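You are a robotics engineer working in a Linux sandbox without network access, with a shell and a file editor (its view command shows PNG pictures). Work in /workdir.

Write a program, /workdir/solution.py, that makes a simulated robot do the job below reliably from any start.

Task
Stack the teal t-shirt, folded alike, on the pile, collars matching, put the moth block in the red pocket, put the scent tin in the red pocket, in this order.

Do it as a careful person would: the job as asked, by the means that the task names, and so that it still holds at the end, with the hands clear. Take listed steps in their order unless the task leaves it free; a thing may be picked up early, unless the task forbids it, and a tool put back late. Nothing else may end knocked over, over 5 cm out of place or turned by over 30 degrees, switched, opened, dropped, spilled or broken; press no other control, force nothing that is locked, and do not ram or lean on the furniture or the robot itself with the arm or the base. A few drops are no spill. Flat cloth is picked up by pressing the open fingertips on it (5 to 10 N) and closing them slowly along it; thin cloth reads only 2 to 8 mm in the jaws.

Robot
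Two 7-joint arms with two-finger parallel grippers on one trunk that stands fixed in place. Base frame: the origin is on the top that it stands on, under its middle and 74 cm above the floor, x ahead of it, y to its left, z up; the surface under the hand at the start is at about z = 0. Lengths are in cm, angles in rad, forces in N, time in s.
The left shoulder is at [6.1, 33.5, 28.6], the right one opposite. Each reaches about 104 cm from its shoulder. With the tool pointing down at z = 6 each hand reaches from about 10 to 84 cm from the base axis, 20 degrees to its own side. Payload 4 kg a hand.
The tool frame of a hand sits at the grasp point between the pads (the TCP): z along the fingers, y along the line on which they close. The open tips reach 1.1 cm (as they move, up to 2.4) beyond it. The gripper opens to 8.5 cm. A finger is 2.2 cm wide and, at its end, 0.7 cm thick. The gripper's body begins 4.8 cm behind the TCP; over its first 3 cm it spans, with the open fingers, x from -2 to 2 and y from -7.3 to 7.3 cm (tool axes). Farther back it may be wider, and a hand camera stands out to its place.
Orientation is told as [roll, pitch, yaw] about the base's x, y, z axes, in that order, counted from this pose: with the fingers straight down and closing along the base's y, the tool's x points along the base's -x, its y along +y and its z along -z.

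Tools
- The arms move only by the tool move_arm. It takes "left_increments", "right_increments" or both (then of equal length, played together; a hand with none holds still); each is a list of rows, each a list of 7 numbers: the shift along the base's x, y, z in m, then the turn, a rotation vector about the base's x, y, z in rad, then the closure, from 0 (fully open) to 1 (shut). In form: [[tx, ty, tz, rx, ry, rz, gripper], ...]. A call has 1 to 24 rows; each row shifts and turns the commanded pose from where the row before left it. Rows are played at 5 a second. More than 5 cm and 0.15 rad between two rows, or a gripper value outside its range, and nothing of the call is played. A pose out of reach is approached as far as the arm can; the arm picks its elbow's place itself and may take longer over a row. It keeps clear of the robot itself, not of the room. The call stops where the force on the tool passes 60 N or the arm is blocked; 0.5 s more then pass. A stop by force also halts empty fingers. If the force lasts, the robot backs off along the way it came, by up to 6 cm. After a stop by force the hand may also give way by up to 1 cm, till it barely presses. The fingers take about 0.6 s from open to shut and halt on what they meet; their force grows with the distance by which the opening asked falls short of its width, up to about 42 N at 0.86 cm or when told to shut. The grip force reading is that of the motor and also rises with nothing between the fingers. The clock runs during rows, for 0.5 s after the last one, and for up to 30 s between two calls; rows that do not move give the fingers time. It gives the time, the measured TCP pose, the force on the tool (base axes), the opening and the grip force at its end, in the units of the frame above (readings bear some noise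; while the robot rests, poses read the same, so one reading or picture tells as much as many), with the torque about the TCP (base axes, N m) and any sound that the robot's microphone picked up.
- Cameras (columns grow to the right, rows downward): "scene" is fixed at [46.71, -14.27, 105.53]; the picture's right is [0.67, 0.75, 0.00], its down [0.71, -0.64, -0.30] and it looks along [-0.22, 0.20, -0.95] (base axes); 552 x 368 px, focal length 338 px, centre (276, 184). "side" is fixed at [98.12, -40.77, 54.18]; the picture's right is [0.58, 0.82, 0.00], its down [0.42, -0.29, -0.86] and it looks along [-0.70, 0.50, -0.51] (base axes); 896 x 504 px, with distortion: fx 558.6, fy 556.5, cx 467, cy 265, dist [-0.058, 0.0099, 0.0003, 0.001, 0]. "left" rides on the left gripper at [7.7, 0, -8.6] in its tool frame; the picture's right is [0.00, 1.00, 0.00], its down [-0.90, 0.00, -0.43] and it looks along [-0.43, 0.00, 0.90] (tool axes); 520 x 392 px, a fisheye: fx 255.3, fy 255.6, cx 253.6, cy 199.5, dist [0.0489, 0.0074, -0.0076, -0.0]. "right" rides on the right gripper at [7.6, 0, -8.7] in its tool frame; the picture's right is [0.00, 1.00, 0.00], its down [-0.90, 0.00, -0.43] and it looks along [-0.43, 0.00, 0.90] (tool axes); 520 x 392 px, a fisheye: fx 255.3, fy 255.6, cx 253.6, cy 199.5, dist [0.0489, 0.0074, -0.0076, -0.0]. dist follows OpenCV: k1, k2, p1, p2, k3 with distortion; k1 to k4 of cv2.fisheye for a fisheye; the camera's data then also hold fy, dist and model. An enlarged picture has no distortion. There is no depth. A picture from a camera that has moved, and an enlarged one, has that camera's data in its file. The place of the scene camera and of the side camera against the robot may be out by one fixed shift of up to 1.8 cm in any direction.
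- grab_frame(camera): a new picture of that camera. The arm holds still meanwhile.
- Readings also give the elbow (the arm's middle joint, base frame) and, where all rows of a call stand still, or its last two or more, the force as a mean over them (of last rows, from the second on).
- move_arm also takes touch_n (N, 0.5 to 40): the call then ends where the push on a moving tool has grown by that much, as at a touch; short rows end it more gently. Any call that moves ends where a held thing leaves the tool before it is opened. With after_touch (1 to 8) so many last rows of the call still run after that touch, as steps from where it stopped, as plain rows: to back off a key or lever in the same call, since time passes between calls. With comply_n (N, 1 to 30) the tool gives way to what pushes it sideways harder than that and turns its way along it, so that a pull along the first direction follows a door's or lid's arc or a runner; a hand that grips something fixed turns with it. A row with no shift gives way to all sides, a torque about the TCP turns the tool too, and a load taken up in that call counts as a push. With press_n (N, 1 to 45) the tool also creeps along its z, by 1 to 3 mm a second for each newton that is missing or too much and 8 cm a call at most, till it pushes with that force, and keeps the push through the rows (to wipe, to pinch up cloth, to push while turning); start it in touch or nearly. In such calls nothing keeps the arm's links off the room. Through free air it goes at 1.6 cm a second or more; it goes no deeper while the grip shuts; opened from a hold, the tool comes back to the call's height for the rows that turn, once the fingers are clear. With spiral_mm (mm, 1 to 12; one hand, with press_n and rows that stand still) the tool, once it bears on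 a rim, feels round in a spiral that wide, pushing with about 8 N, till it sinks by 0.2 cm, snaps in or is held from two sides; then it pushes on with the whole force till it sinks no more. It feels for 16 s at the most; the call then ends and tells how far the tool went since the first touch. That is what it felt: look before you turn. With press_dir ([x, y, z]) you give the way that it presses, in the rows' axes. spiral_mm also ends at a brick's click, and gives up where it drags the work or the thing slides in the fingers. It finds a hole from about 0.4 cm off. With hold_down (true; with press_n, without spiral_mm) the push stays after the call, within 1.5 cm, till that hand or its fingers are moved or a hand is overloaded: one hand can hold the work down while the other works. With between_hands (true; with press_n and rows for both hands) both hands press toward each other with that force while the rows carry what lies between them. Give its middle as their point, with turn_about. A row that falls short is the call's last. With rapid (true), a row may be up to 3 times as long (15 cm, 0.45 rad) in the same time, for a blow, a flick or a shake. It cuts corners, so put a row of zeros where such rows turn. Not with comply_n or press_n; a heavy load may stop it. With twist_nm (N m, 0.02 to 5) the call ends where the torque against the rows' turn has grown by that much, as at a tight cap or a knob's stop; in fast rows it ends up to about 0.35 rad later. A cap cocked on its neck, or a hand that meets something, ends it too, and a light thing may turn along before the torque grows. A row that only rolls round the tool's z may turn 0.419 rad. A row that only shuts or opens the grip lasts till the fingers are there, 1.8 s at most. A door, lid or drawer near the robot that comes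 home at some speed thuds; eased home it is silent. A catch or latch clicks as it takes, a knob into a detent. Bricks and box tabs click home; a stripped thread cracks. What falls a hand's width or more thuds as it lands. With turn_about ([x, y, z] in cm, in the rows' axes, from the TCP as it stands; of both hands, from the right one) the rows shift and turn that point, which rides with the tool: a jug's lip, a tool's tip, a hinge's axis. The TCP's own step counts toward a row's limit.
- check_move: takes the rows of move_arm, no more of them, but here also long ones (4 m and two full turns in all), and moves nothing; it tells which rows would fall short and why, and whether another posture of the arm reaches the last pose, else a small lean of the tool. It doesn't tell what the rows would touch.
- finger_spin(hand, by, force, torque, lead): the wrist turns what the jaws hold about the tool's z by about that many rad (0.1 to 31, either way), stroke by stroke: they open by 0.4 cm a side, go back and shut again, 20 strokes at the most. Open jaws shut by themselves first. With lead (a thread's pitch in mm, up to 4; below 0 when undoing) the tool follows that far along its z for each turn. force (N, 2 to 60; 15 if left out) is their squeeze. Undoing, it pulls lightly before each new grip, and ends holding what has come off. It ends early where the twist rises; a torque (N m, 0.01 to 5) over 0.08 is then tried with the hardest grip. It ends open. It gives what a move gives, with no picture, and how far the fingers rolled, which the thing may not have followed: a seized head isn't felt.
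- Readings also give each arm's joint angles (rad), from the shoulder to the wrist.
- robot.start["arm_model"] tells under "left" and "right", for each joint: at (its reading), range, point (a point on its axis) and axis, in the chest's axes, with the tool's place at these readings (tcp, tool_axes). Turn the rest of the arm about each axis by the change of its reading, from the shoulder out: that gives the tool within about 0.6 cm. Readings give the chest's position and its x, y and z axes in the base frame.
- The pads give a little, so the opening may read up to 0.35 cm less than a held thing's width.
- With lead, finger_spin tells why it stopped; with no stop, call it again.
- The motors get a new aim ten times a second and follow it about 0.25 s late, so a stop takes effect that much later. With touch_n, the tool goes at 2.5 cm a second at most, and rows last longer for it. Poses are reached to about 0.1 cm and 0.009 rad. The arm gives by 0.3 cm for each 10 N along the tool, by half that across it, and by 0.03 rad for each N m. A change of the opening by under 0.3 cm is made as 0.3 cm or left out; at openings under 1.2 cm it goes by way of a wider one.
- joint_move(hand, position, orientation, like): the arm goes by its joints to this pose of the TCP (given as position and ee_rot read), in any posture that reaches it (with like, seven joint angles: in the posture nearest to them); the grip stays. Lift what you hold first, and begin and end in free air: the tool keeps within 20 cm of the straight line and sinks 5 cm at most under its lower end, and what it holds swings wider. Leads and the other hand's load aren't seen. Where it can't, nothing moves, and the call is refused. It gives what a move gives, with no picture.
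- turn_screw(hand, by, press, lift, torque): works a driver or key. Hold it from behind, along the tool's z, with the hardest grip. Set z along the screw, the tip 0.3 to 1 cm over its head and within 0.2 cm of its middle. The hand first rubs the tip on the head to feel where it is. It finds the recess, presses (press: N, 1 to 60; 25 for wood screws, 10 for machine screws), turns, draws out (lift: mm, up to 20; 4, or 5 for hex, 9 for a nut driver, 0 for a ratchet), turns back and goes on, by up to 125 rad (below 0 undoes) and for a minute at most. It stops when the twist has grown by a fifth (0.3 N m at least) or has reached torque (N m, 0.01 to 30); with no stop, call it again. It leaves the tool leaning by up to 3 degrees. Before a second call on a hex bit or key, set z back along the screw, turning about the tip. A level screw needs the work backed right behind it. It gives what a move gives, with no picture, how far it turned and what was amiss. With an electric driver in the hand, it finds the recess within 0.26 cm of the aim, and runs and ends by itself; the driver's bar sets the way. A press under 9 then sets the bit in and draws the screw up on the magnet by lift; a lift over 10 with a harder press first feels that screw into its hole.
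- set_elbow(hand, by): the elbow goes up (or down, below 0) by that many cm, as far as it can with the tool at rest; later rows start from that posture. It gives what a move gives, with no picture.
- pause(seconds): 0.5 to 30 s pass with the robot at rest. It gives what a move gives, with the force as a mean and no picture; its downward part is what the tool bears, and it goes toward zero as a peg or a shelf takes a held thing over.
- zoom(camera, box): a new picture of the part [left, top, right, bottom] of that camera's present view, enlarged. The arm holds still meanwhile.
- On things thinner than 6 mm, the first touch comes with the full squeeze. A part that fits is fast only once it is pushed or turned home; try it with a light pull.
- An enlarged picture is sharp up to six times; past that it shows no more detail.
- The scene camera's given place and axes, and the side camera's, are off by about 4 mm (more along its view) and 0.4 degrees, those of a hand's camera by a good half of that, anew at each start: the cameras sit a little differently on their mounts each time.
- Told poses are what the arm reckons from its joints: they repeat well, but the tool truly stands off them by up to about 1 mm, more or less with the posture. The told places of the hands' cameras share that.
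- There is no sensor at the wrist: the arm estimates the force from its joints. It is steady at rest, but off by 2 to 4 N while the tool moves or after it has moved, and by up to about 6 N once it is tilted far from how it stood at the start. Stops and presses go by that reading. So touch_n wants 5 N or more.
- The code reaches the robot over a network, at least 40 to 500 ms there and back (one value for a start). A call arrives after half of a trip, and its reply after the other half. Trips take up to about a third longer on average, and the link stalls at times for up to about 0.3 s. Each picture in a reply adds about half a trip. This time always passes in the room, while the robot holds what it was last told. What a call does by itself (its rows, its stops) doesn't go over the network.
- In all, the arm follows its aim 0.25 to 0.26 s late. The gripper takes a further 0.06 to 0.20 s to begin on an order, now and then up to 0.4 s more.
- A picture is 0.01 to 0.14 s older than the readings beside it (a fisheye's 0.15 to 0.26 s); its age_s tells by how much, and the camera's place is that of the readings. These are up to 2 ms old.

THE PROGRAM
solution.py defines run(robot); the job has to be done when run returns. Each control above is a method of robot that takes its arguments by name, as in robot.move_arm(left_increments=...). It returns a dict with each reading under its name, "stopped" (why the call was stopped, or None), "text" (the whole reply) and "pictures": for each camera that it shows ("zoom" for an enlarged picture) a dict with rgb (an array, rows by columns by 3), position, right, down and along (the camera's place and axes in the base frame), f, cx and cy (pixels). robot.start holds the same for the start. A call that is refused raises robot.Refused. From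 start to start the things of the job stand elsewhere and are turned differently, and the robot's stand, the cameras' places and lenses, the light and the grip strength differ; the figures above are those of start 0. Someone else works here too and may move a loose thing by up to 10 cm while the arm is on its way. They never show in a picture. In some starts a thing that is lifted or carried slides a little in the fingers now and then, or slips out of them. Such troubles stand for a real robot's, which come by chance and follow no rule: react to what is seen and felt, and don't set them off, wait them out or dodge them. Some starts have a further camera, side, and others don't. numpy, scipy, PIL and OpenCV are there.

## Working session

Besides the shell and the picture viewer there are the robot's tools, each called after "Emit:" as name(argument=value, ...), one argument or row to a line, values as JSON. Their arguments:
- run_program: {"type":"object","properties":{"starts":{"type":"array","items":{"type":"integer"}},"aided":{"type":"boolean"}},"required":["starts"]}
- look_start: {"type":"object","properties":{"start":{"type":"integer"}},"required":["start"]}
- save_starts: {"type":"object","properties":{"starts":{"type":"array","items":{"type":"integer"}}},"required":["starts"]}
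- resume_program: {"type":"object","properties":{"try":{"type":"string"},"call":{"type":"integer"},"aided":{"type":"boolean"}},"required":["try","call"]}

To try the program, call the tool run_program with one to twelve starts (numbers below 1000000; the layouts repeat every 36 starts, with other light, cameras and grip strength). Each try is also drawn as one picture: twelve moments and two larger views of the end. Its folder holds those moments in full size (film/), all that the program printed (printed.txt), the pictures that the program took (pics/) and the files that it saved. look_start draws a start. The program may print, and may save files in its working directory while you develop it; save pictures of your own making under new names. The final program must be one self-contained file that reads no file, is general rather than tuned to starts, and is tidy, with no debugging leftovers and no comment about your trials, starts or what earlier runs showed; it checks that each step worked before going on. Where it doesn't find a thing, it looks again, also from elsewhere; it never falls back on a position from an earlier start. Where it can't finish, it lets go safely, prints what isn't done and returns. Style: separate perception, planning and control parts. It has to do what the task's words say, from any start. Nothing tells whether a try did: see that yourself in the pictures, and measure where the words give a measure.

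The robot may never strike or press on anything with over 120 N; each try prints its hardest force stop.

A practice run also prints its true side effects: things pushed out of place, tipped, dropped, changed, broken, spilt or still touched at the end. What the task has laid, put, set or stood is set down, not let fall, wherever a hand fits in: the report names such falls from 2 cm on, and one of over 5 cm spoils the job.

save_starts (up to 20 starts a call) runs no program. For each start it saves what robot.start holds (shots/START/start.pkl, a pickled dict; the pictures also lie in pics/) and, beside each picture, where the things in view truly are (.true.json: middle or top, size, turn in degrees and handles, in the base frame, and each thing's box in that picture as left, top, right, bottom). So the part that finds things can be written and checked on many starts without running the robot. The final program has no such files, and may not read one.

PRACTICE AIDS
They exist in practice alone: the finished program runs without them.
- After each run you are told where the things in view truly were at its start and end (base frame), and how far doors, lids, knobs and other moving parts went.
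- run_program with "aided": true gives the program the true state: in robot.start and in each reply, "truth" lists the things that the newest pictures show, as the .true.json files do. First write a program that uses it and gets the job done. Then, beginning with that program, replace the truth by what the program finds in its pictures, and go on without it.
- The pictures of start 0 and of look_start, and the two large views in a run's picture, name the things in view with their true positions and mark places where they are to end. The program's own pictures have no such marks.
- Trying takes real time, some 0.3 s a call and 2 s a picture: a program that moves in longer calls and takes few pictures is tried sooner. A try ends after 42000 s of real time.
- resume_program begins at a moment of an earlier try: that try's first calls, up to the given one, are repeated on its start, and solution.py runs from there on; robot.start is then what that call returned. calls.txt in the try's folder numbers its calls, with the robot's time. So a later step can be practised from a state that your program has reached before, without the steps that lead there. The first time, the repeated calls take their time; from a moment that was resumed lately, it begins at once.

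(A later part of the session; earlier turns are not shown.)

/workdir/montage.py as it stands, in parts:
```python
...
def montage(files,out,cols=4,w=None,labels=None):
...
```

View /workdir/tmp/m.png

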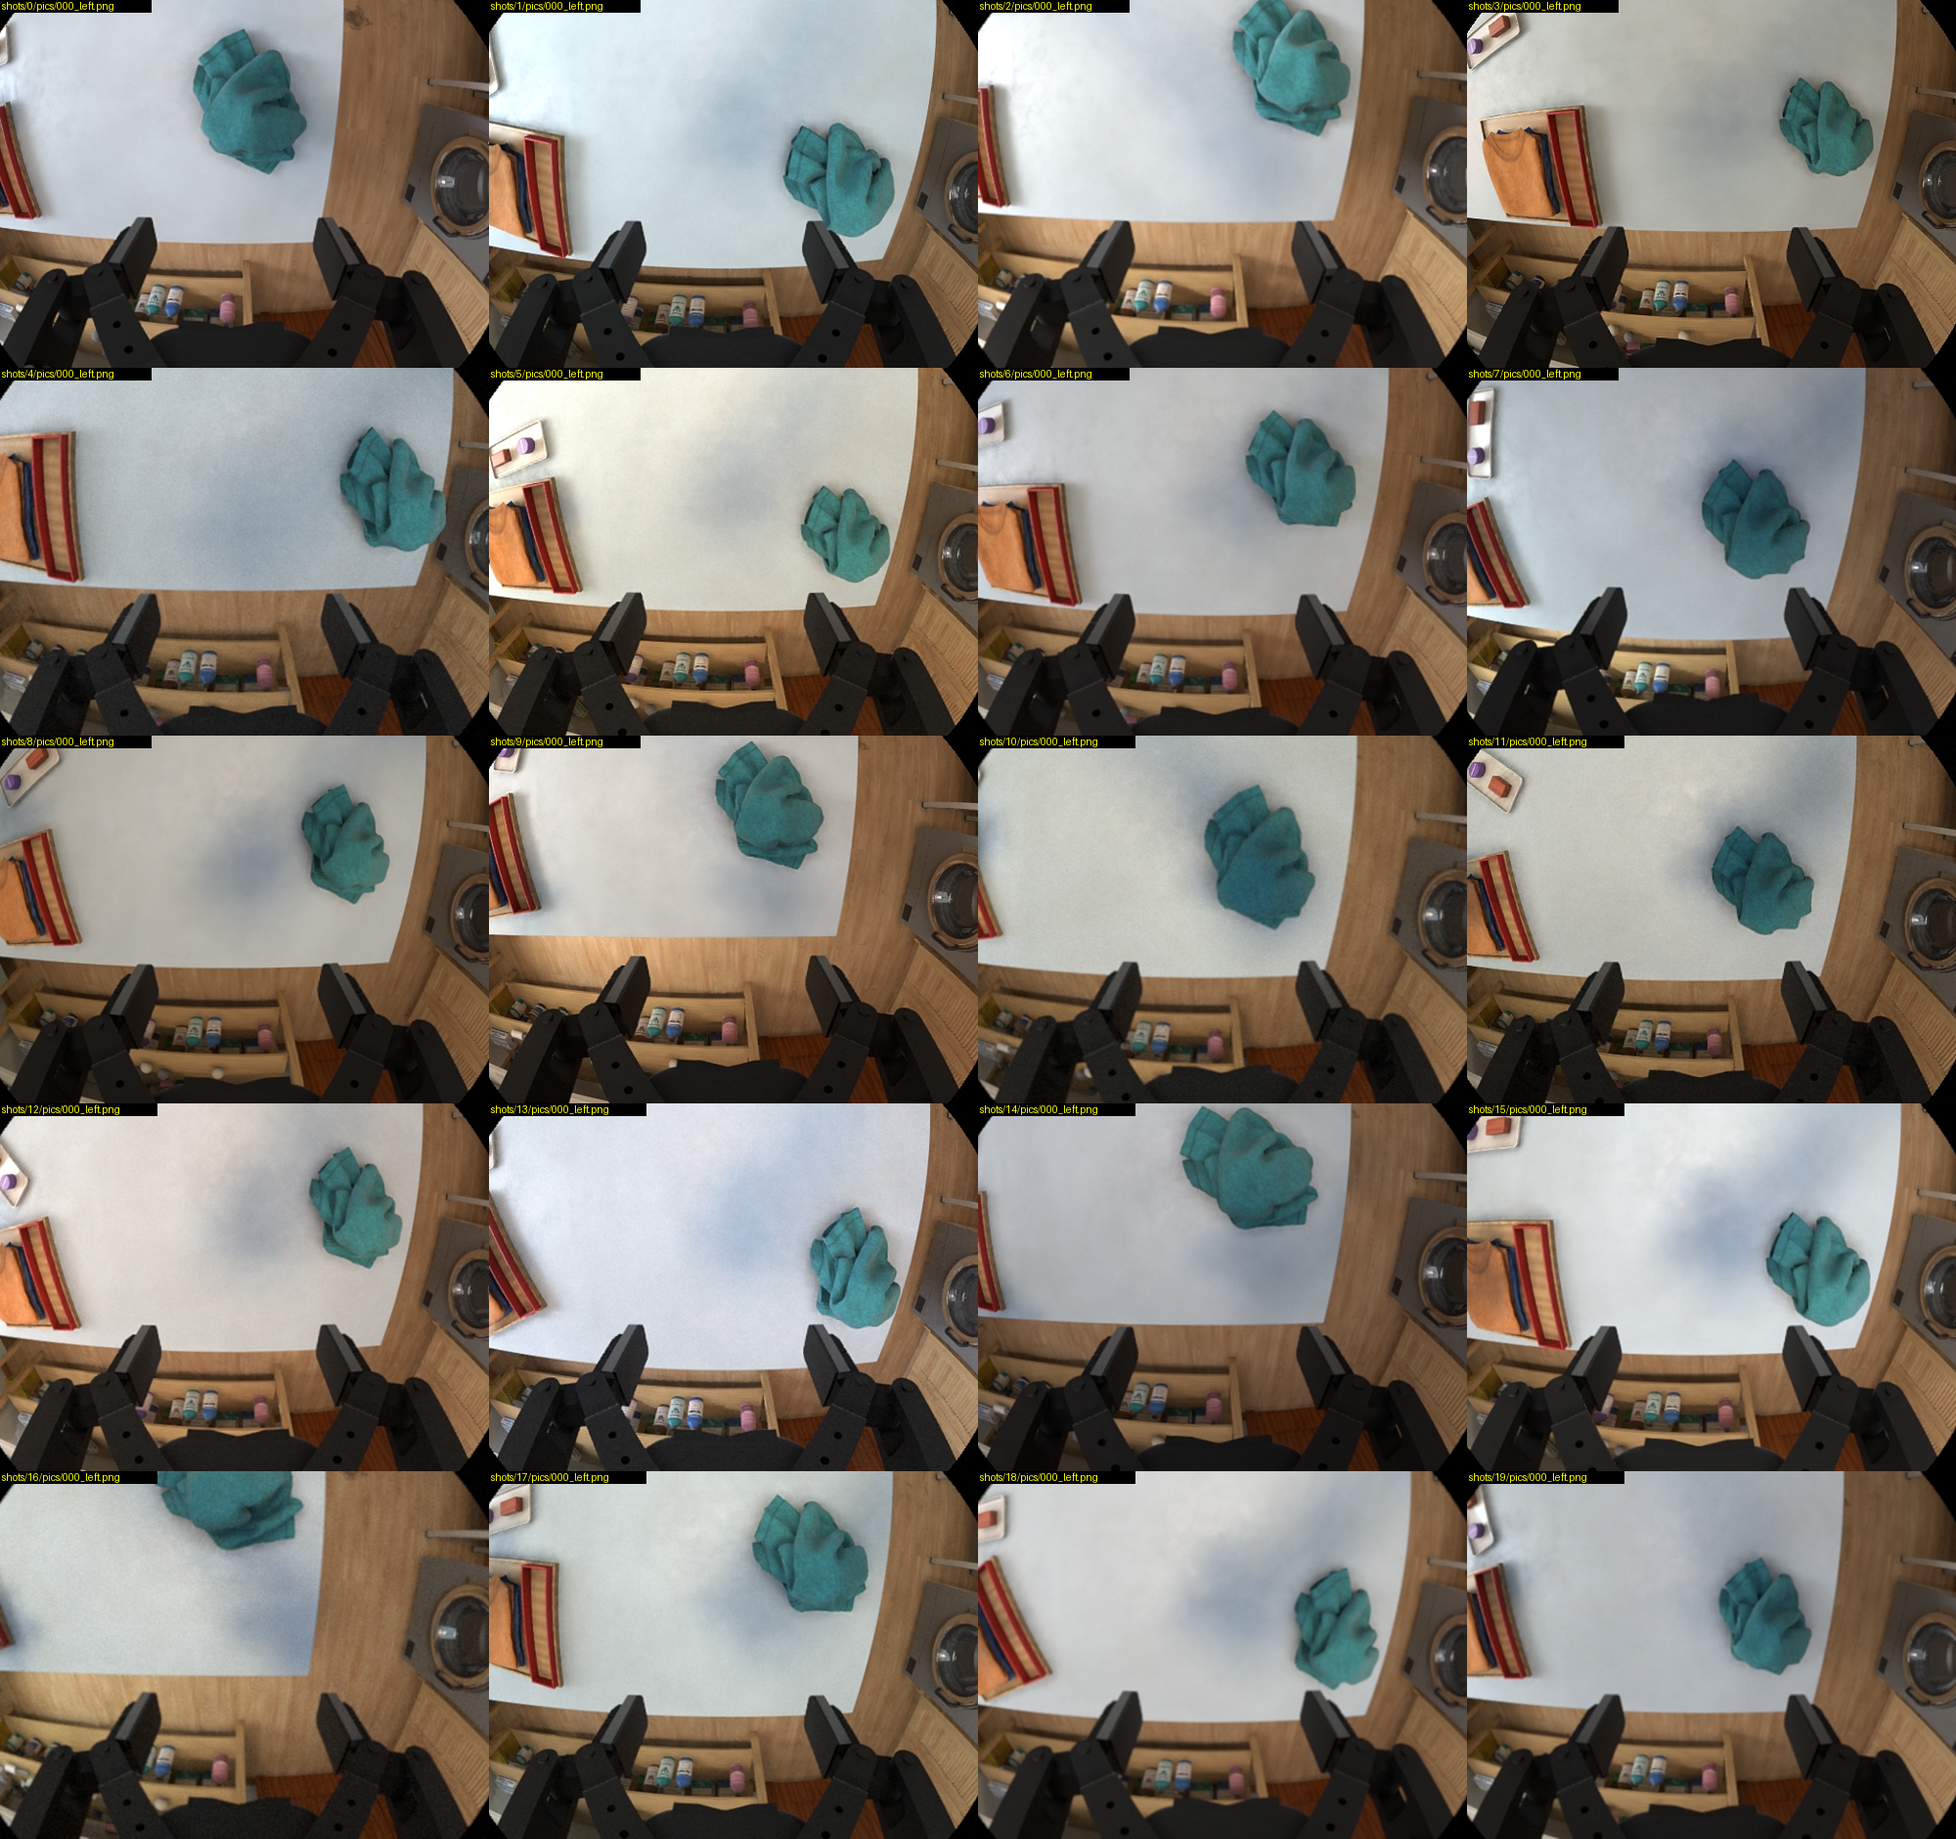

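```bash
cd /workdir; cat > solution.py <<'E'
import time, os, json
import numpy as np
from scipy.spatial.transform import Rotation as Rot

R0=np.diag([-1.,1,-1])
def rot(roll=0,pitch=0,yaw=0): return Rot.from_euler('xyz',[roll,pitch,yaw])

class Arms:
    def __init__(s,robot):
        s.r=robot; s.last=robot.start; s.g={'left':0.,'right':0.}
    def pos(s,h): return np.array(s.last[h+'_position'],float)
    def ori(s,h): return Rot.from_euler('xyz',s.last[h+'_ee_rot'])
    def go(s,step=4.5,n=None,**kw):
        goals={h:kw.pop(h) for h in ('left','right') if h in kw}
        d={}
        N=n or 1
        for h,(p,o,g) in goals.items():
            dp=np.zeros(3) if p is None else np.array(p,float)-s.pos(h)
            dr=np.zeros(3) if o is None else (o*s.ori(h).inv()).as_rotvec()
            d[h]=(dp,dr,s.g[h] if g is None else g)
            N=max(N,int(np.ceil(np.linalg.norm(dp)/step)),int(np.ceil(np.linalg.norm(dr)/0.14)))
        rows={h:[list(dp/N/100)+list(dr/N)+[s.g[h]+(g-s.g[h])*(i+1)/N] for i in range(N)] for h,(dp,dr,g) in d.items()}
        for i in range(0,N,24):
            t=time.time()
            s.last=s.r.move_arm(**{h+'_increments':r[i:i+24] for h,r in rows.items()},**kw)
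            print('call',round(time.time()-t,1),'s',s.last['clock'],s.last['stopped'],list(s.last['pictures']))
            if s.last['stopped']: break
        for h in d: s.g[h]=d[h][2]
        return s.last

def shirt(r):
    return [t for t in r['truth'] if t['name'].startswith('teal')]

def run(robot):
    print(os.getcwd(), os.listdir('.'))
    A=Arms(robot)
    print(robot.start['truth'])
    t=time.time(); r=robot.zoom(camera='side',box=[580,180,760,300]); print(time.time()-t, r['text'])
    print({k:v for k,v in r['pictures']['zoom'].items() if k!='rgb'}, r['pictures']['zoom']['rgb'].shape)
    r=A.go(right=([52,-24,25],rot(0,0.44,0),0))
    print(r['text'])
    t=time.time(); r=robot.grab_frame(camera='right'); print(time.time()-t)
    r=robot.zoom(camera='right',box=[130,60,390,260])
    print({k:v for k,v in r['pictures']['zoom'].items() if k!='rgb'}, r['pictures']['zoom']['rgb'].shape)
    A.go(right=([45,-35,30],rot(),0),left=([44,46,14],rot(),0.3))
    A.go(left=([44,46,5],rot(),0.3))
    r=A.go(left=(None,None,1),n=5); print(r['text'])
    r=A.go(left=([42,25,55],None,1)); print(r['text']); print(r.get('truth'))
    r=robot.grab_frame(camera='side'); print(r.get('truth'))
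    r=robot.grab_frame(camera='scene')
E
```

```text
(no output)
```

Emit:
run_program(
  starts=[0],
  aided=true,
)

```text
start 0: the program ran to its end; ended at 12 s after 10 calls; force stops 0; side effects: duck tee is still touched; picture: runs/002_start0/film.png
truly, at the start (base frame, cm): teal t-shirt middle [43.9, 45.5, 3.2], its own corners (two of the hem, then the upper outer ends) [[45.9, 53.2, 0.1], [44.4, 46.1, 0.1], [32.9, 43.9, 0.1], [52.9, 48.4, 0.1]], the middle of its top edge [39.1, 38.3, 0.5], 20% lying open; moth block middle [25.6, -16.8, 1.5], turned -180.0 degrees; red pocket top [51.9, -8.9, 0.6], turned 91.0 degrees; scent tin middle [25.6, -7.8, 1.6], turned -180.0 degrees; long dish middle [25.6, -12.3, 0.6], turned -180.0 degrees; linen tray middle [52.1, -20.4, 1.6], turned 91.0 degrees; folded orange t-shirt middle [52.2, -24.1, 3.7], turned 92.0 degrees; folded blue t-shirt middle [51.9, -23.7, 1.6], turned 90.0 degrees
truly, at the end (base frame, cm): teal t-shirt middle [41.4, 26.5, 44.8], its own corners (two of the hem, then the upper outer ends) [[41.3, 29.3, 37.8], [42.1, 26.9, 45.2], [33.9, 25.6, 37.5], [46.6, 30.1, 29.1]], the middle of its top edge [38.0, 22.6, 38.1], 13% lying open; moth block middle [25.6, -16.8, 1.5], turned -180.0 degrees; red pocket top [51.9, -8.9, 0.6], turned 91.0 degrees; scent tin middle [25.6, -7.8, 1.6], turned -180.0 degrees; folded orange t-shirt middle [52.2, -24.1, 3.7], turned 92.0 degrees; folded blue t-shirt middle [51.9, -23.7, 1.6], turned 90.0 degrees; linen tray middle [52.1, -20.4, 1.6], turned 91.0 degrees; long dish middle [25.6, -12.3, 0.6], turned -180.0 degrees
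0.0]
chest position: [-0.01, 0.01, 28.56]
chest axes: [[1.0, 0.0, 0.0], [0.0, 1.0, 0.0], [0.0, 0.0, 1.0]]
[{'name': 'teal t-shirt', 'centre': [41.3, 26.4, 44.9], 'corners': [[32.7, 27.3, 43.5], [35.4, 19.9, 44.1], [48.4, 24.4, 32.9], [43.0, 34.9, 36.3]], 'top_z': 54.3, 'own_corners': [[41.3, 29.4, 37.9], [42.1, 26.9, 45.3], [33.7, 25.7, 37.7], [45.6, 29.4, 29.1]], 'lies_open': 0.12, 'neck': [38.0, 22.8, 38.2]}, {'name': 'moth block', 'centre': [25.6, -16.8, 1.5], 'size': [3.0, 5.0, 2.2], 'yaw': -180.0, 'tilt': 0, 'foot_top_z': [0.4, 2.6]}, {'name': 'red pocket', 'top': [51.9, -8.9, 0.6], 'size': [6.0, 26.0], 'yaw': 91.0}, {'name': 'scent tin', 'centre': [25.6, -7.8, 1.6], 'size': [3.6, 3.6, 2.4], 'yaw': -180.0, 'tilt': 0, 'foot_top_z': [0.4, 2.8]}, {'name': 'folded orange t-shirt', 'centre': [52.2, -24.1, 3.7], 'size': [18.9, 22.9, 2.1], 'yaw': 92.0, 'tilt': 0, 'foot_top_z': [2.7, 4.8]}, {'name': 'folded blue t-shirt', 'centre': [51.9, -23.7, 1.6], 'size': [18.9, 22.9, 2.1], 'yaw': 90.0, 'tilt': 0, 'foot_top_z': [0.4, 2.8]}, {'name': 'linen tray', 'centre': [52.1, -20.4, 1.6], 'size': [31.0, 28.0, 3.2], 'yaw': 91.0, 'tilt': 0, 'foot_top_z': [0.0, 3.2]}, {'name': 'long dish', 'centre': [25.6, -12.3, 0.6], 'size': [8.5, 19.0, 1.2], 'yaw': -180.0, 'tilt': 0, 'foot_top_z': [0.0, 1.2]}]
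[{'name': 'teal t-shirt', 'centre': [41.3, 26.5, 44.8], 'corners': [[32.7, 27.3, 43.4], [35.4, 20.0, 43.9], [48.5, 24.7, 32.8], [43.4, 35.4, 36.3]], 'top_z': 54.2, 'own_corners': [[41.5, 29.5, 37.8], [42.1, 26.9, 45.2], [33.8, 25.7, 37.6], [45.9, 29.9, 29.0]], 'lies_open': 0.12, 'neck': [37.9, 22.6, 38.1]}, {'name': 'moth block', 'centre': [25.6, -16.8, 1.5], 'size': [3.0, 5.0, 2.2], 'yaw': -180.0, 'tilt': 0, 'foot_top_z': [0.4, 2.6]}, {'name': 'red pocket', 'top': [51.9, -8.9, 0.6], 'size': [6.0, 26.0], 'yaw': 91.0}, {'name': 'scent tin', 'centre': [25.6, -7.8, 1.6], 'size': [3.6, 3.6, 2.4], 'yaw': -180.0, 'tilt': 0, 'foot_top_z': [0.4, 2.8]}, {'name': 'folded orange t-shirt', 'centre': [52.2, -24.1, 3.7], 'size': [18.9, 22.9, 2.1], 'yaw': 92.0, 'tilt': 0, 'foot_top_z': [2.7, 4.8]}, {'name': 'folded blue t-shirt', 'centre': [51.9, -23.7, 1.6], 'size': [18.9, 22.9, 2.1], 'yaw': 90.0, 'tilt': 0, 'foot_top_z': [0.4, 2.8]}, {'name': 'linen tray', 'centre': [52.1, -20.4, 1.6], 'size': [31.0, 28.0, 3.2], 'yaw': 91.0, 'tilt': 0, 'foot_top_z': [0.0, 3.2]}, {'name': 'long dish', 'centre': [25.6, -12.3, 0.6], 'size': [8.5, 19.0, 1.2], 'yaw': -180.0, 'tilt': 0, 'foot_top_z': [0.0, 1.2]}]
```

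```bash
cd /workdir; ls -la runs/* runs/002_start0/pics runs/002_start0/film; cat runs/002_start0/calls.txt | cut -c1-300; grep -v "^\[{" runs/002_start0/printed.txt | head -120
```

```text
runs/002_start0:
total 1256
drwxr-xr-x 4 agent agent    4096 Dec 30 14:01 .
drwxr-xr-x 3 agent agent    4096 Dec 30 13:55 ..
-rw-r--r-- 1 agent agent     172 Jan  1  1970 calls.txt
drwxr-xr-x 2 agent agent    4096 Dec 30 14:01 film
-rw-r--r-- 1 agent agent 1250745 Jan  1  1970 film.png
drwxr-xr-x 2 agent agent    4096 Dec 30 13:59 pics
-rw-r--r-- 1 agent agent    6848 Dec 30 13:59 printed.txt
-rw-r--r-- 1 agent agent    2413 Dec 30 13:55 solution.py

runs/002_start0/film:
total 3464
drwxr-xr-x 2 agent agent   4096 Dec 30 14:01 .
drwxr-xr-x 4 agent agent   4096 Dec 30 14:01 ..
-rw-r--r-- 1 agent agent 315289 Jan  1  1970 00_0s.png
-rw-r--r-- 1 agent agent 315289 Jan  1  1970 01_0s.png
-rw-r--r-- 1 agent agent 258106 Jan  1  1970 02_5s.png
-rw-r--r-- 1 agent agent 258106 Jan  1  1970 03_5s.png
-rw-r--r-- 1 agent agent 258106 Jan  1  1970 04_5s.png
-rw-r--r-- 1 agent agent 256928 Jan  1  1970 05_12s.png
-rw-r--r-- 1 agent agent 256928 Jan  1  1970 06_12s.png
-rw-r--r-- 1 agent agent 317903 Jan  1  1970 07_12s.png
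-rw-r--r-- 1 agent agent 317903 Jan  1  1970 08_12s.png
-rw-r--r-- 1 agent agent 317903 Jan  1  1970 09_12s.png
-rw-r--r-- 1 agent agent 319505 Jan  1  1970 10_12s.png
-rw-r--r-- 1 agent agent 319505 Jan  1  1970 11_12s.png

runs/002_start0/pics:
total 3860
drwxr-xr-x 2 agent agent   4096 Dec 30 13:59 .
drwxr-xr-x 4 agent agent   4096 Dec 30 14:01 ..
-rw-r--r-- 1 agent agent    265 Jan  1  1970 000_left.json
-rw-r--r-- 1 agent agent 249152 Jan  1  1970 000_left.png
-rw-r--r-- 1 agent agent    264 Jan  1  1970 000_right.json
-rw-r--r-- 1 agent agent 268760 Jan  1  1970 000_right.png
-rw-r--r-- 1 agent agent    195 Jan  1  1970 000_scene.json
-rw-r--r-- 1 agent agent 343062 Jan  1  1970 000_scene.png
-rw-r--r-- 1 agent agent    270 Jan  1  1970 000_side.json
-rw-r--r-- 1 agent agent 712169 Jan  1  1970 000_side.png
-rw-r--r-- 1 agent agent    196 Jan  1  1970 001_zoom.json
-rw-r--r-- 1 agent agent 675634 Jan  1  1970 001_zoom.png
-rw-r--r-- 1 agent agent    263 Jan  1  1970 003_right.json
-rw-r--r-- 1 agent agent 258687 Jan  1  1970 003_right.png
-rw-r--r-- 1 agent agent    186 Jan  1  1970 004_zoom.json
-rw-r--r-- 1 agent agent 327859 Jan  1  1970 004_zoom.png
-rw-r--r-- 1 agent agent    271 Jan  1  1970 011_side.json
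-rw-r--r-- 1 agent agent 711146 Jan  1  1970 011_side.png
-rw-r--r-- 1 agent agent    195 Jan  1  1970 012_scene.json
-rw-r--r-- 1 agent agent 344468 Jan  1  1970 012_scene.png
1 0.2 s zoom
2 2.4 s move_arm
3 2.5 s grab_frame
4 2.6 s zoom
5 4.3 s move_arm
6 5.3 s move_arm
7 8.7 s move_arm
8 12.0 s move_arm
9 12.0 s grab_frame
10 12.2 s grab_frame
/workdir/runs/002_start0 ['.link', 'solution.py', 'printed.txt', 'pics']
2.5625245571136475 4.13 times; it has an f, cx and cy of its own
{'position': array([ 98.12, -40.77,  54.18]), 'right': array([0.5776, 0.8163, 0.    ]), 'down': array([ 0.4156, -0.2941, -0.8607]), 'along': array([-0.7026,  0.4971, -0.5091]), 'f': 2308.0, 'cx': -400.8, 'cy': 358.5, 'age_s': 0.04} (506, 896, 3)
call 4.8 s 2.4 None []
clock: 2.4
left_position: [46.67, 43.63, 31.03]
left_ee_rot: [0.0, -0.002, -0.001]
left_ft_force: [0.0, 0.0, 0.0]
left_torque: [-0.01, 0.01, 0.0]
left_grip_width: 8.51
left_gripper_force: 0.1
left_joint angles: [0.239, 0.304, 0.682, 1.543, -0.194, 1.361, -2.683]
left_elbow: [18.8, 30.61, 68.59]
right_position: [52.03, -24.07, 24.97]
right_ee_rot: [-0.002, 0.438, -0.002]
right_ft_force: [0.6, -0.1, -0.5]
right_torque: [0.11, 0.28, 0.06]
right_grip_width: 8.51
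right_gripper_force: 0.2
right_joint angles: [0.12, 0.763, -0.063, 1.004, -0.031, 1.808, 2.964]
right_elbow: [34.88, -30.11, 59.02]
right joints allow a turn about the tool's z of: [6.283, -0.698]
chest position: [-0.01, 0.01, 28.56]
chest axes: [[1.0, -0.0001, 0.0], [0.0001, 1.0, 0.0], [0.0, 0.0, 1.0]]
1.796583652496338
{'position': array([ 48.82, -24.1 ,  36.17]), 'right': array([2.6e-03, 1.0e+00, 9.0e-04]), 'down': array([ 1.    , -0.0026,  0.0052]), 'along': array([ 5.2e-03,  8.0e-04, -1.0e+00]), 'f': 427.9, 'cx': 244.7, 'cy': 344.2, 'age_s': 0.207} (520, 520, 3)
call 3.6 s 4.3 None []
call 11.7 s 5.3 None []
call 90.0 s 8.7 None []
clock: 8.7
left_position: [44.04, 45.98, 5.16]
left_ee_rot: [0.0, 0.002, 0.0]
left_ft_force: [0.3, -0.2, 2.6]
left_mean force: [0.17, 0.29, 1.74]
left_torque: [0.02, -0.13, -0.05]
left_grip_width: 1.07
left_gripper_force: 41.1
left_joint angles: [0.019, 0.648, 0.499, 2.005, -0.518, 0.616, -2.314]
left_elbow: [31.59, 33.09, 62.0]
right_position: [45.0, -34.96, 30.03]
right_ee_rot: [0.002, 0.002, 0.0]
right_ft_force: [1.2, 1.1, 1.2]
right_mean force: [1.24, 1.05, 1.19]
right_torque: [-0.06, 0.09, -0.03]
right_grip_width: 8.51
right_gripper_force: 0.1
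right_joint angles: [-0.456, 0.253, -0.513, 1.625, 0.127, 1.299, 3.063]
right_elbow: [14.91, -38.1, 69.39]
left joints allow a turn about the tool's z of: [6.283, -1.396]
chest position: [-0.01, 0.01, 28.56]
chest axes: [[1.0, 0.0, 0.0], [0.0, 1.0, 0.0], [0.0, 0.0, 1.0]]
call 92.1 s 12.0 None []
clock: 12.0
left_position: [41.83, 25.85, 53.08]
left_ee_rot: [0.004, -0.021, 0.003]
left_ft_force: [1.5, 0.5, -2.0]
left_torque: [-0.05, 0.0, -0.19]
left_grip_width: 1.04
left_gripper_force: 40.7
left_joint angles: [0.937, 0.265, 1.166, 0.946, -0.276, 2.053, -3.065]
left_elbow: [13.6, 24.2, 69.0]
left hand out of reach, approached as far as the arm can: row 13 (row 13: joint 6, 7 at its end (1 is at the shoulder); short by 2.0 cm and 0.017 rad)
right_position: [45.0, -34.96, 30.02]
right_ee_rot: [0.0, 0.002, 0.0]
right_ft_force: [1.3, 1.0, 1.2]
right_torque: [-0.04, 0.1, -0.02]
right_grip_width: 8.51
right_gripper_force: 0.0
right_joint angles: [-0.456, 0.253, -0.513, 1.625, 0.127, 1.3, 3.063]
right_elbow: [14.91, -38.1, 69.39]
left joints allow a turn about the tool's z of: [6.283, 0.0]
chest position: [-0.01, 0.01, 28.56]
chest axes: [[1.0, 0.0, 0.0], [0.0, 1.0, 0.0], [0.0, 0.0, 1.0]]
```

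View /workdir/runs/002_start0/film.png

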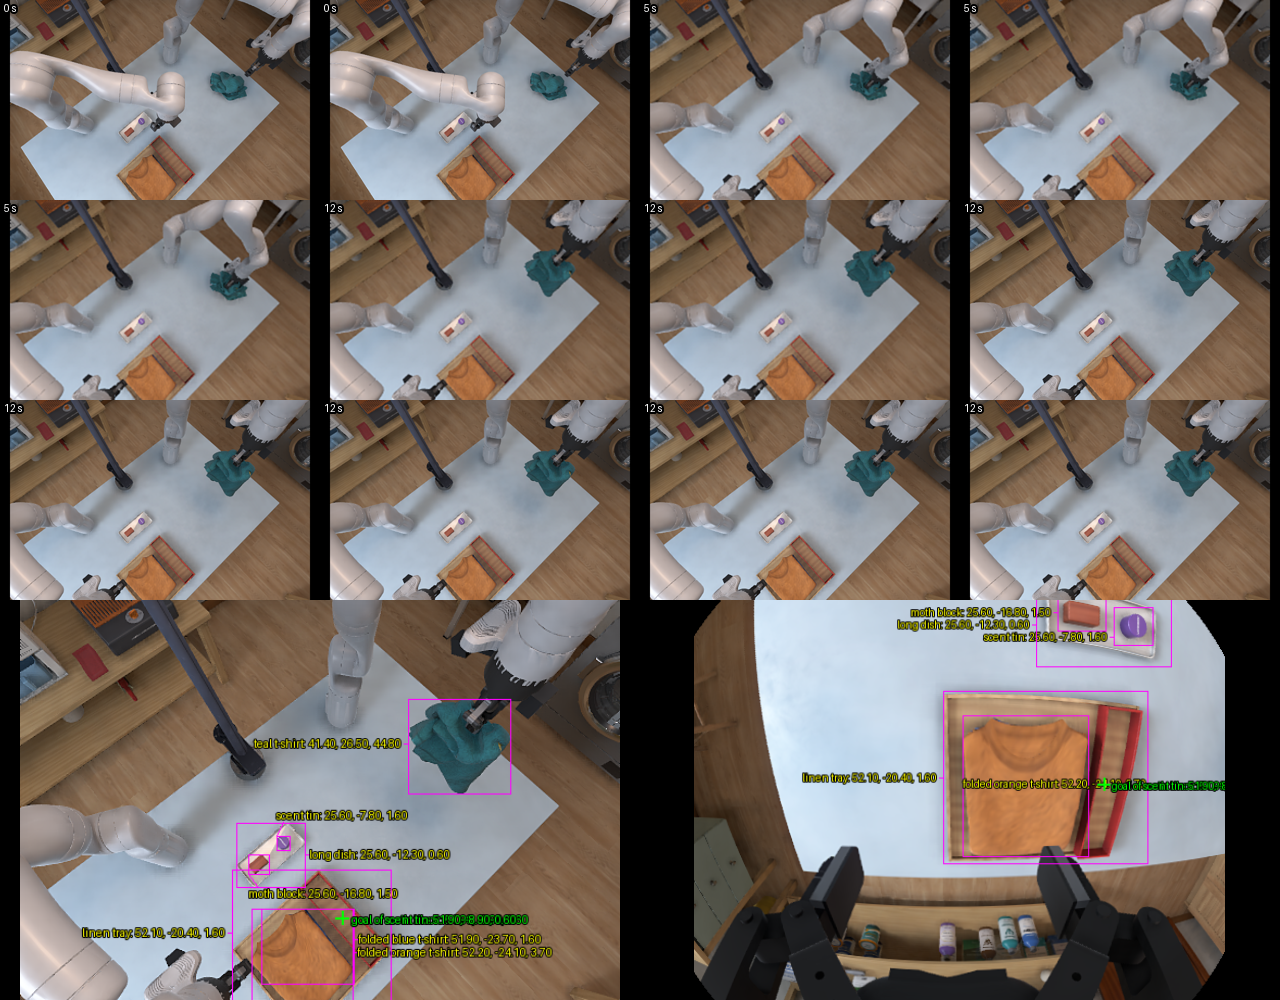

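View /workdir/runs/002_start0/pics/001_zoom.png

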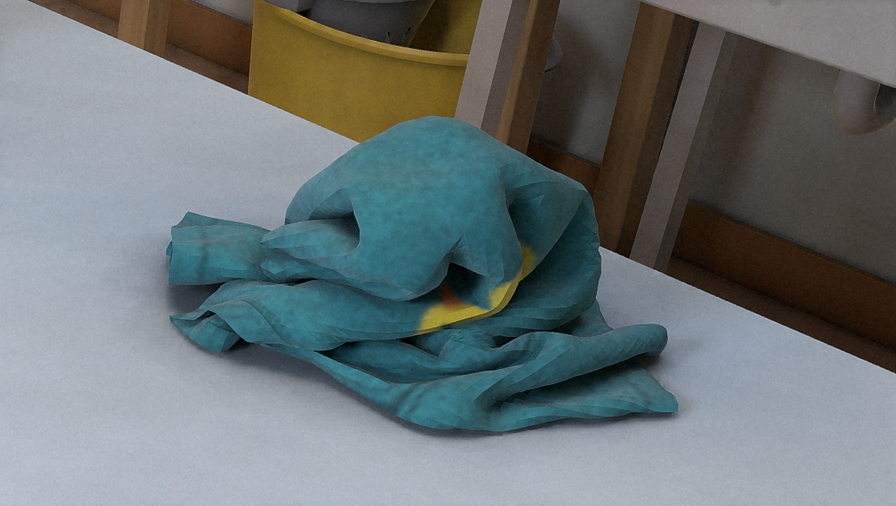

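View /workdir/runs/002_start0/pics/004_zoom.png

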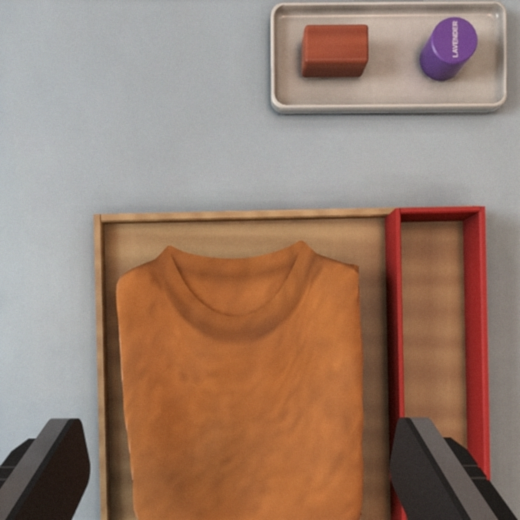

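View /workdir/runs/002_start0/pics/011_side.png

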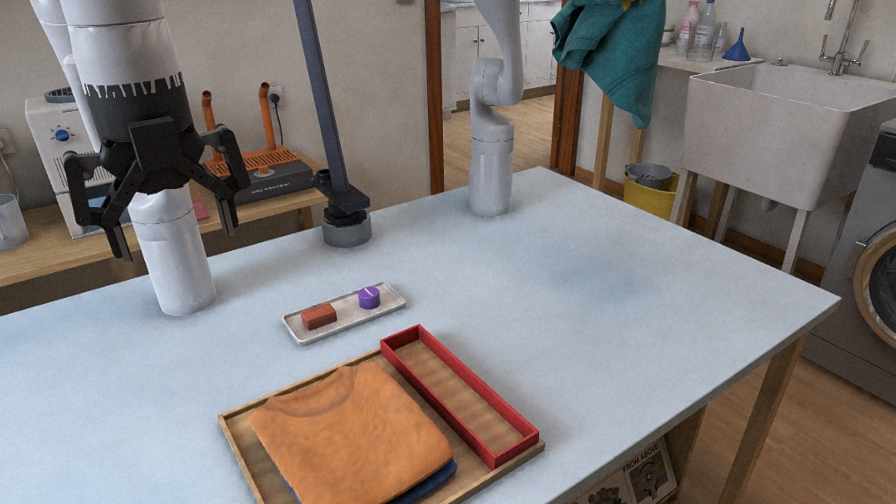

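```bash
cd /workdir; mkdir -p dev; cat > dev/kin.py <<'E'
import numpy as np, pickle
from scipy.spatial.transform import Rotation as Rot
R0=np.diag([-1.,1,-1])
def rot(roll=0,pitch=0,yaw=0): return Rot.from_euler('xyz',[roll,pitch,yaw])
def rodr(a,t):
    K=np.array([[0,-a[2],a[1]],[a[2],0,-a[0]],[-a[1],a[0],0]]); return np.eye(3)+np.sin(t)*K+(1-np.cos(t))*K@K
class Arm:
    def __init__(s,start,h):
        m=start['arm_model'][h]; s.at=np.array(m['at']); s.rng=np.array(m['range']); s.pt=np.array(m['point'])+start['chest position']; s.ax=np.array(m['axis']); s.ax/=np.linalg.norm(s.ax,axis=1)[:,None]
        s.tcp=np.array(m['tcp'])+start['chest position']; s.R=np.array(m['tool_axes']).T
    def fk(s,q):
        R=np.eye(3); t=np.zeros(3); P=[];A=[]
        for i in range(7):
            P.append(R@s.pt[i]+t); A.append(R@s.ax[i])
            Ri=rodr(s.ax[i],q[i]-s.at[i]); t=R@(s.pt[i]-Ri@s.pt[i])+t; R=R@Ri
        return R@s.tcp+t,R@s.R,np.array(P),np.array(A)
    def ik(s,p,o,q,it=60):
        Rt=o.as_matrix()@R0; q=np.array(q,float)
        for k in range(it):
            x,R,P,A=s.fk(q)
            e=np.r_[(p-x)/30,Rot.from_matrix(Rt@R.T).as_rotvec()]
            if np.linalg.norm(e)<1e-3: break
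            J=np.vstack([np.cross(A,x-P).T/30,A.T]); w=np.ones(7)
            for _ in range(3):
                Jw=J*w; dq=w*(Jw.T@np.linalg.solve(Jw@Jw.T+1e-3*np.eye(6),e))
                dq*=min(1,0.3/np.abs(dq).max())
                bad=((q+dq<s.rng[:,0])|(q+dq>s.rng[:,1]))&(w>0)
                if not bad.any(): break
                w[bad]=0
            q=np.clip(q+dq,s.rng[:,0],s.rng[:,1])
        return q,np.linalg.norm(e[:3])*30,np.linalg.norm(e[3:])
if __name__=='__main__':
    st=pickle.load(open('shots/6/start.pkl','rb'))
    L=Arm(st,'left');R=Arm(st,'right')
    for nm,a,p,o in [('L',L,[47.9,35.4,2],rot(0,0,-.9)),('L',L,[47.9,35.4,2],rot(0,0,-2.5)),('R',R,[31.6,23,2],rot(0,0,.65)),('L',L,[45,35,55],rot(0,-.7,0)),('R',R,[45,-10,55],rot(0,-.7,0)),('R',R,[45,0,55],rot(0,0,0)),('L',L,[45,45,55],rot(0,0,0)),('L',L,[55,45,55],rot(0,0,0)),('L',L,[25,40,3],rot(0,0,0)),('L',L,[25,40,3],rot(0,0.5,0))]:
        q,ep,er=a.ik(np.array(p,float),o,a.at); print(nm,p,o.as_euler('xyz').round(2),q.round(2),round(ep,2),round(er,3))
E
python3 dev/kin.py
cat > dev/cam.py <<'E'
import numpy as np, cv2, json
from PIL import Image
def load(path):
    d=json.load(open(path[:-4]+'.json')); d['rgb']=np.array(Image.open(path).convert('RGB')); return d
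def project(c,P):
    P=np.asarray(P,float)-c['position']; x=P@np.array(c['right']); y=P@np.array(c['down']); z=P@np.array(c['along'])
    m=c.get('model'); fy=c.get('fy',c['f'])
    if m=='fisheye':
        r=np.hypot(x,y)+1e-9; t=np.arctan2(r,z); k=c['dist']; td=t*(1+k[0]*t**2+k[1]*t**4+k[2]*t**6+k[3]*t**8); u=x/r*td; v=y/r*td
        u=np.where(t>1.35,1e4,u)
    else:
        u=x/z; v=y/z
        if m=='radial':
            k1,k2,p1,p2,k3=c['dist']; r2=u*u+v*v; s=1+k1*r2+k2*r2**2+k3*r2**3
            u,v=u*s+2*p1*u*v+p2*(r2+2*u*u),v*s+p1*(r2+2*v*v)+2*p2*u*v
        u=np.where(z<=0,1e4,u)
    return np.stack([c['f']*u+c['cx'],fy*v+c['cy']],-1)
def ortho(c,z=0,x0=-10,x1=80,y0=-80,y1=80,s=5):
    X,Y=np.meshgrid(np.arange(x0,x1,1/s),np.arange(y0,y1,1/s),indexing='ij')
    uv=project(c,np.stack([X,Y,np.full_like(X,z)],-1)).astype(np.float32)
    return cv2.remap(c['rgb'],uv[...,0]-.5,uv[...,1]-.5,cv2.INTER_LINEAR)
def grid(im,x0=-10,y0=-80,s=5,step=10):
    im=im.copy(); H,W=im.shape[:2]; o=im.copy()
    for x in range(int(np.ceil(x0/step))*step,int(x0+H/s),step):
        r=int((x-x0)*s); cv2.line(o,(0,r),(W,r),(255,255,0),1); cv2.putText(im,str(x),(2,r-2),0,.4,(255,0,0),1)
    for y in range(int(np.ceil(y0/step))*step,int(y0+W/s),step):
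        r=int((y-y0)*s); cv2.line(o,(r,0),(r,H),(255,255,0),1); cv2.putText(im,str(y),(r+2,H-4),0,.4,(255,0,0),1)
    return cv2.addWeighted(im,.75,o,.25,0)
E
python3 - <<'E'
import sys; sys.path.insert(0,'dev')
from cam import *; from montage import montage
ims=[grid(ortho(load(f'shots/{i}/pics/000_scene.png'),x0=-20,y0=-95,s=2.8),x0=-20,y0=-95,s=2.8) for i in range(20)]
montage(ims,'tmp/m.png',4)
E
```

```text
L [47.9, 35.4, 2] [ 0.   0.  -0.9] [-0.75  1.14 -1.2   1.92  1.26  1.1   3.02] 0.01 0.0
L [47.9, 35.4, 2] [ 0.   0.  -2.5] [ 0.22  0.73  0.4   1.96  2.63 -0.55  3.04] 0.01 0.0
R [31.6, 23, 2] [0.   0.   0.65] [ 1.58  1.22  1.07  1.19 -1.04  1.28 -3.05] 0.0 0.0
L [45, 35, 55] [ 0.  -0.7  0. ] [ 0.56 -0.31  0.39  1.54  0.23  1.2   2.99] 0.0 0.0
R [45, -10, 55] [ 0.  -0.7  0. ] [ 1.87  0.7   2.3   1.35 -0.74  1.5  -3.01] 0.0 0.0
R [45, 0, 55] [0. 0. 0.] [ 1.41  0.73  2.05  1.08 -0.99  2.03 -2.86] 8.65 0.316
L [45, 45, 55] [0. 0. 0.] [-1.04  0.39 -1.36  0.97  0.46  1.92  3.02] 3.52 0.133
L [55, 45, 55] [0. 0. 0.] [-0.67  0.53 -1.15  0.72  0.6   1.95  2.99] 4.46 0.174
L [25, 40, 3] [0. 0. 0.] [-1.19  1.28 -1.52  2.33  1.24  1.35  2.07] 4.6 0.149
L [25, 40, 3] [0.  0.5 0. ] [-0.52  0.76 -0.43  2.19  0.49  0.82  2.82] 0.0 0.0
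```

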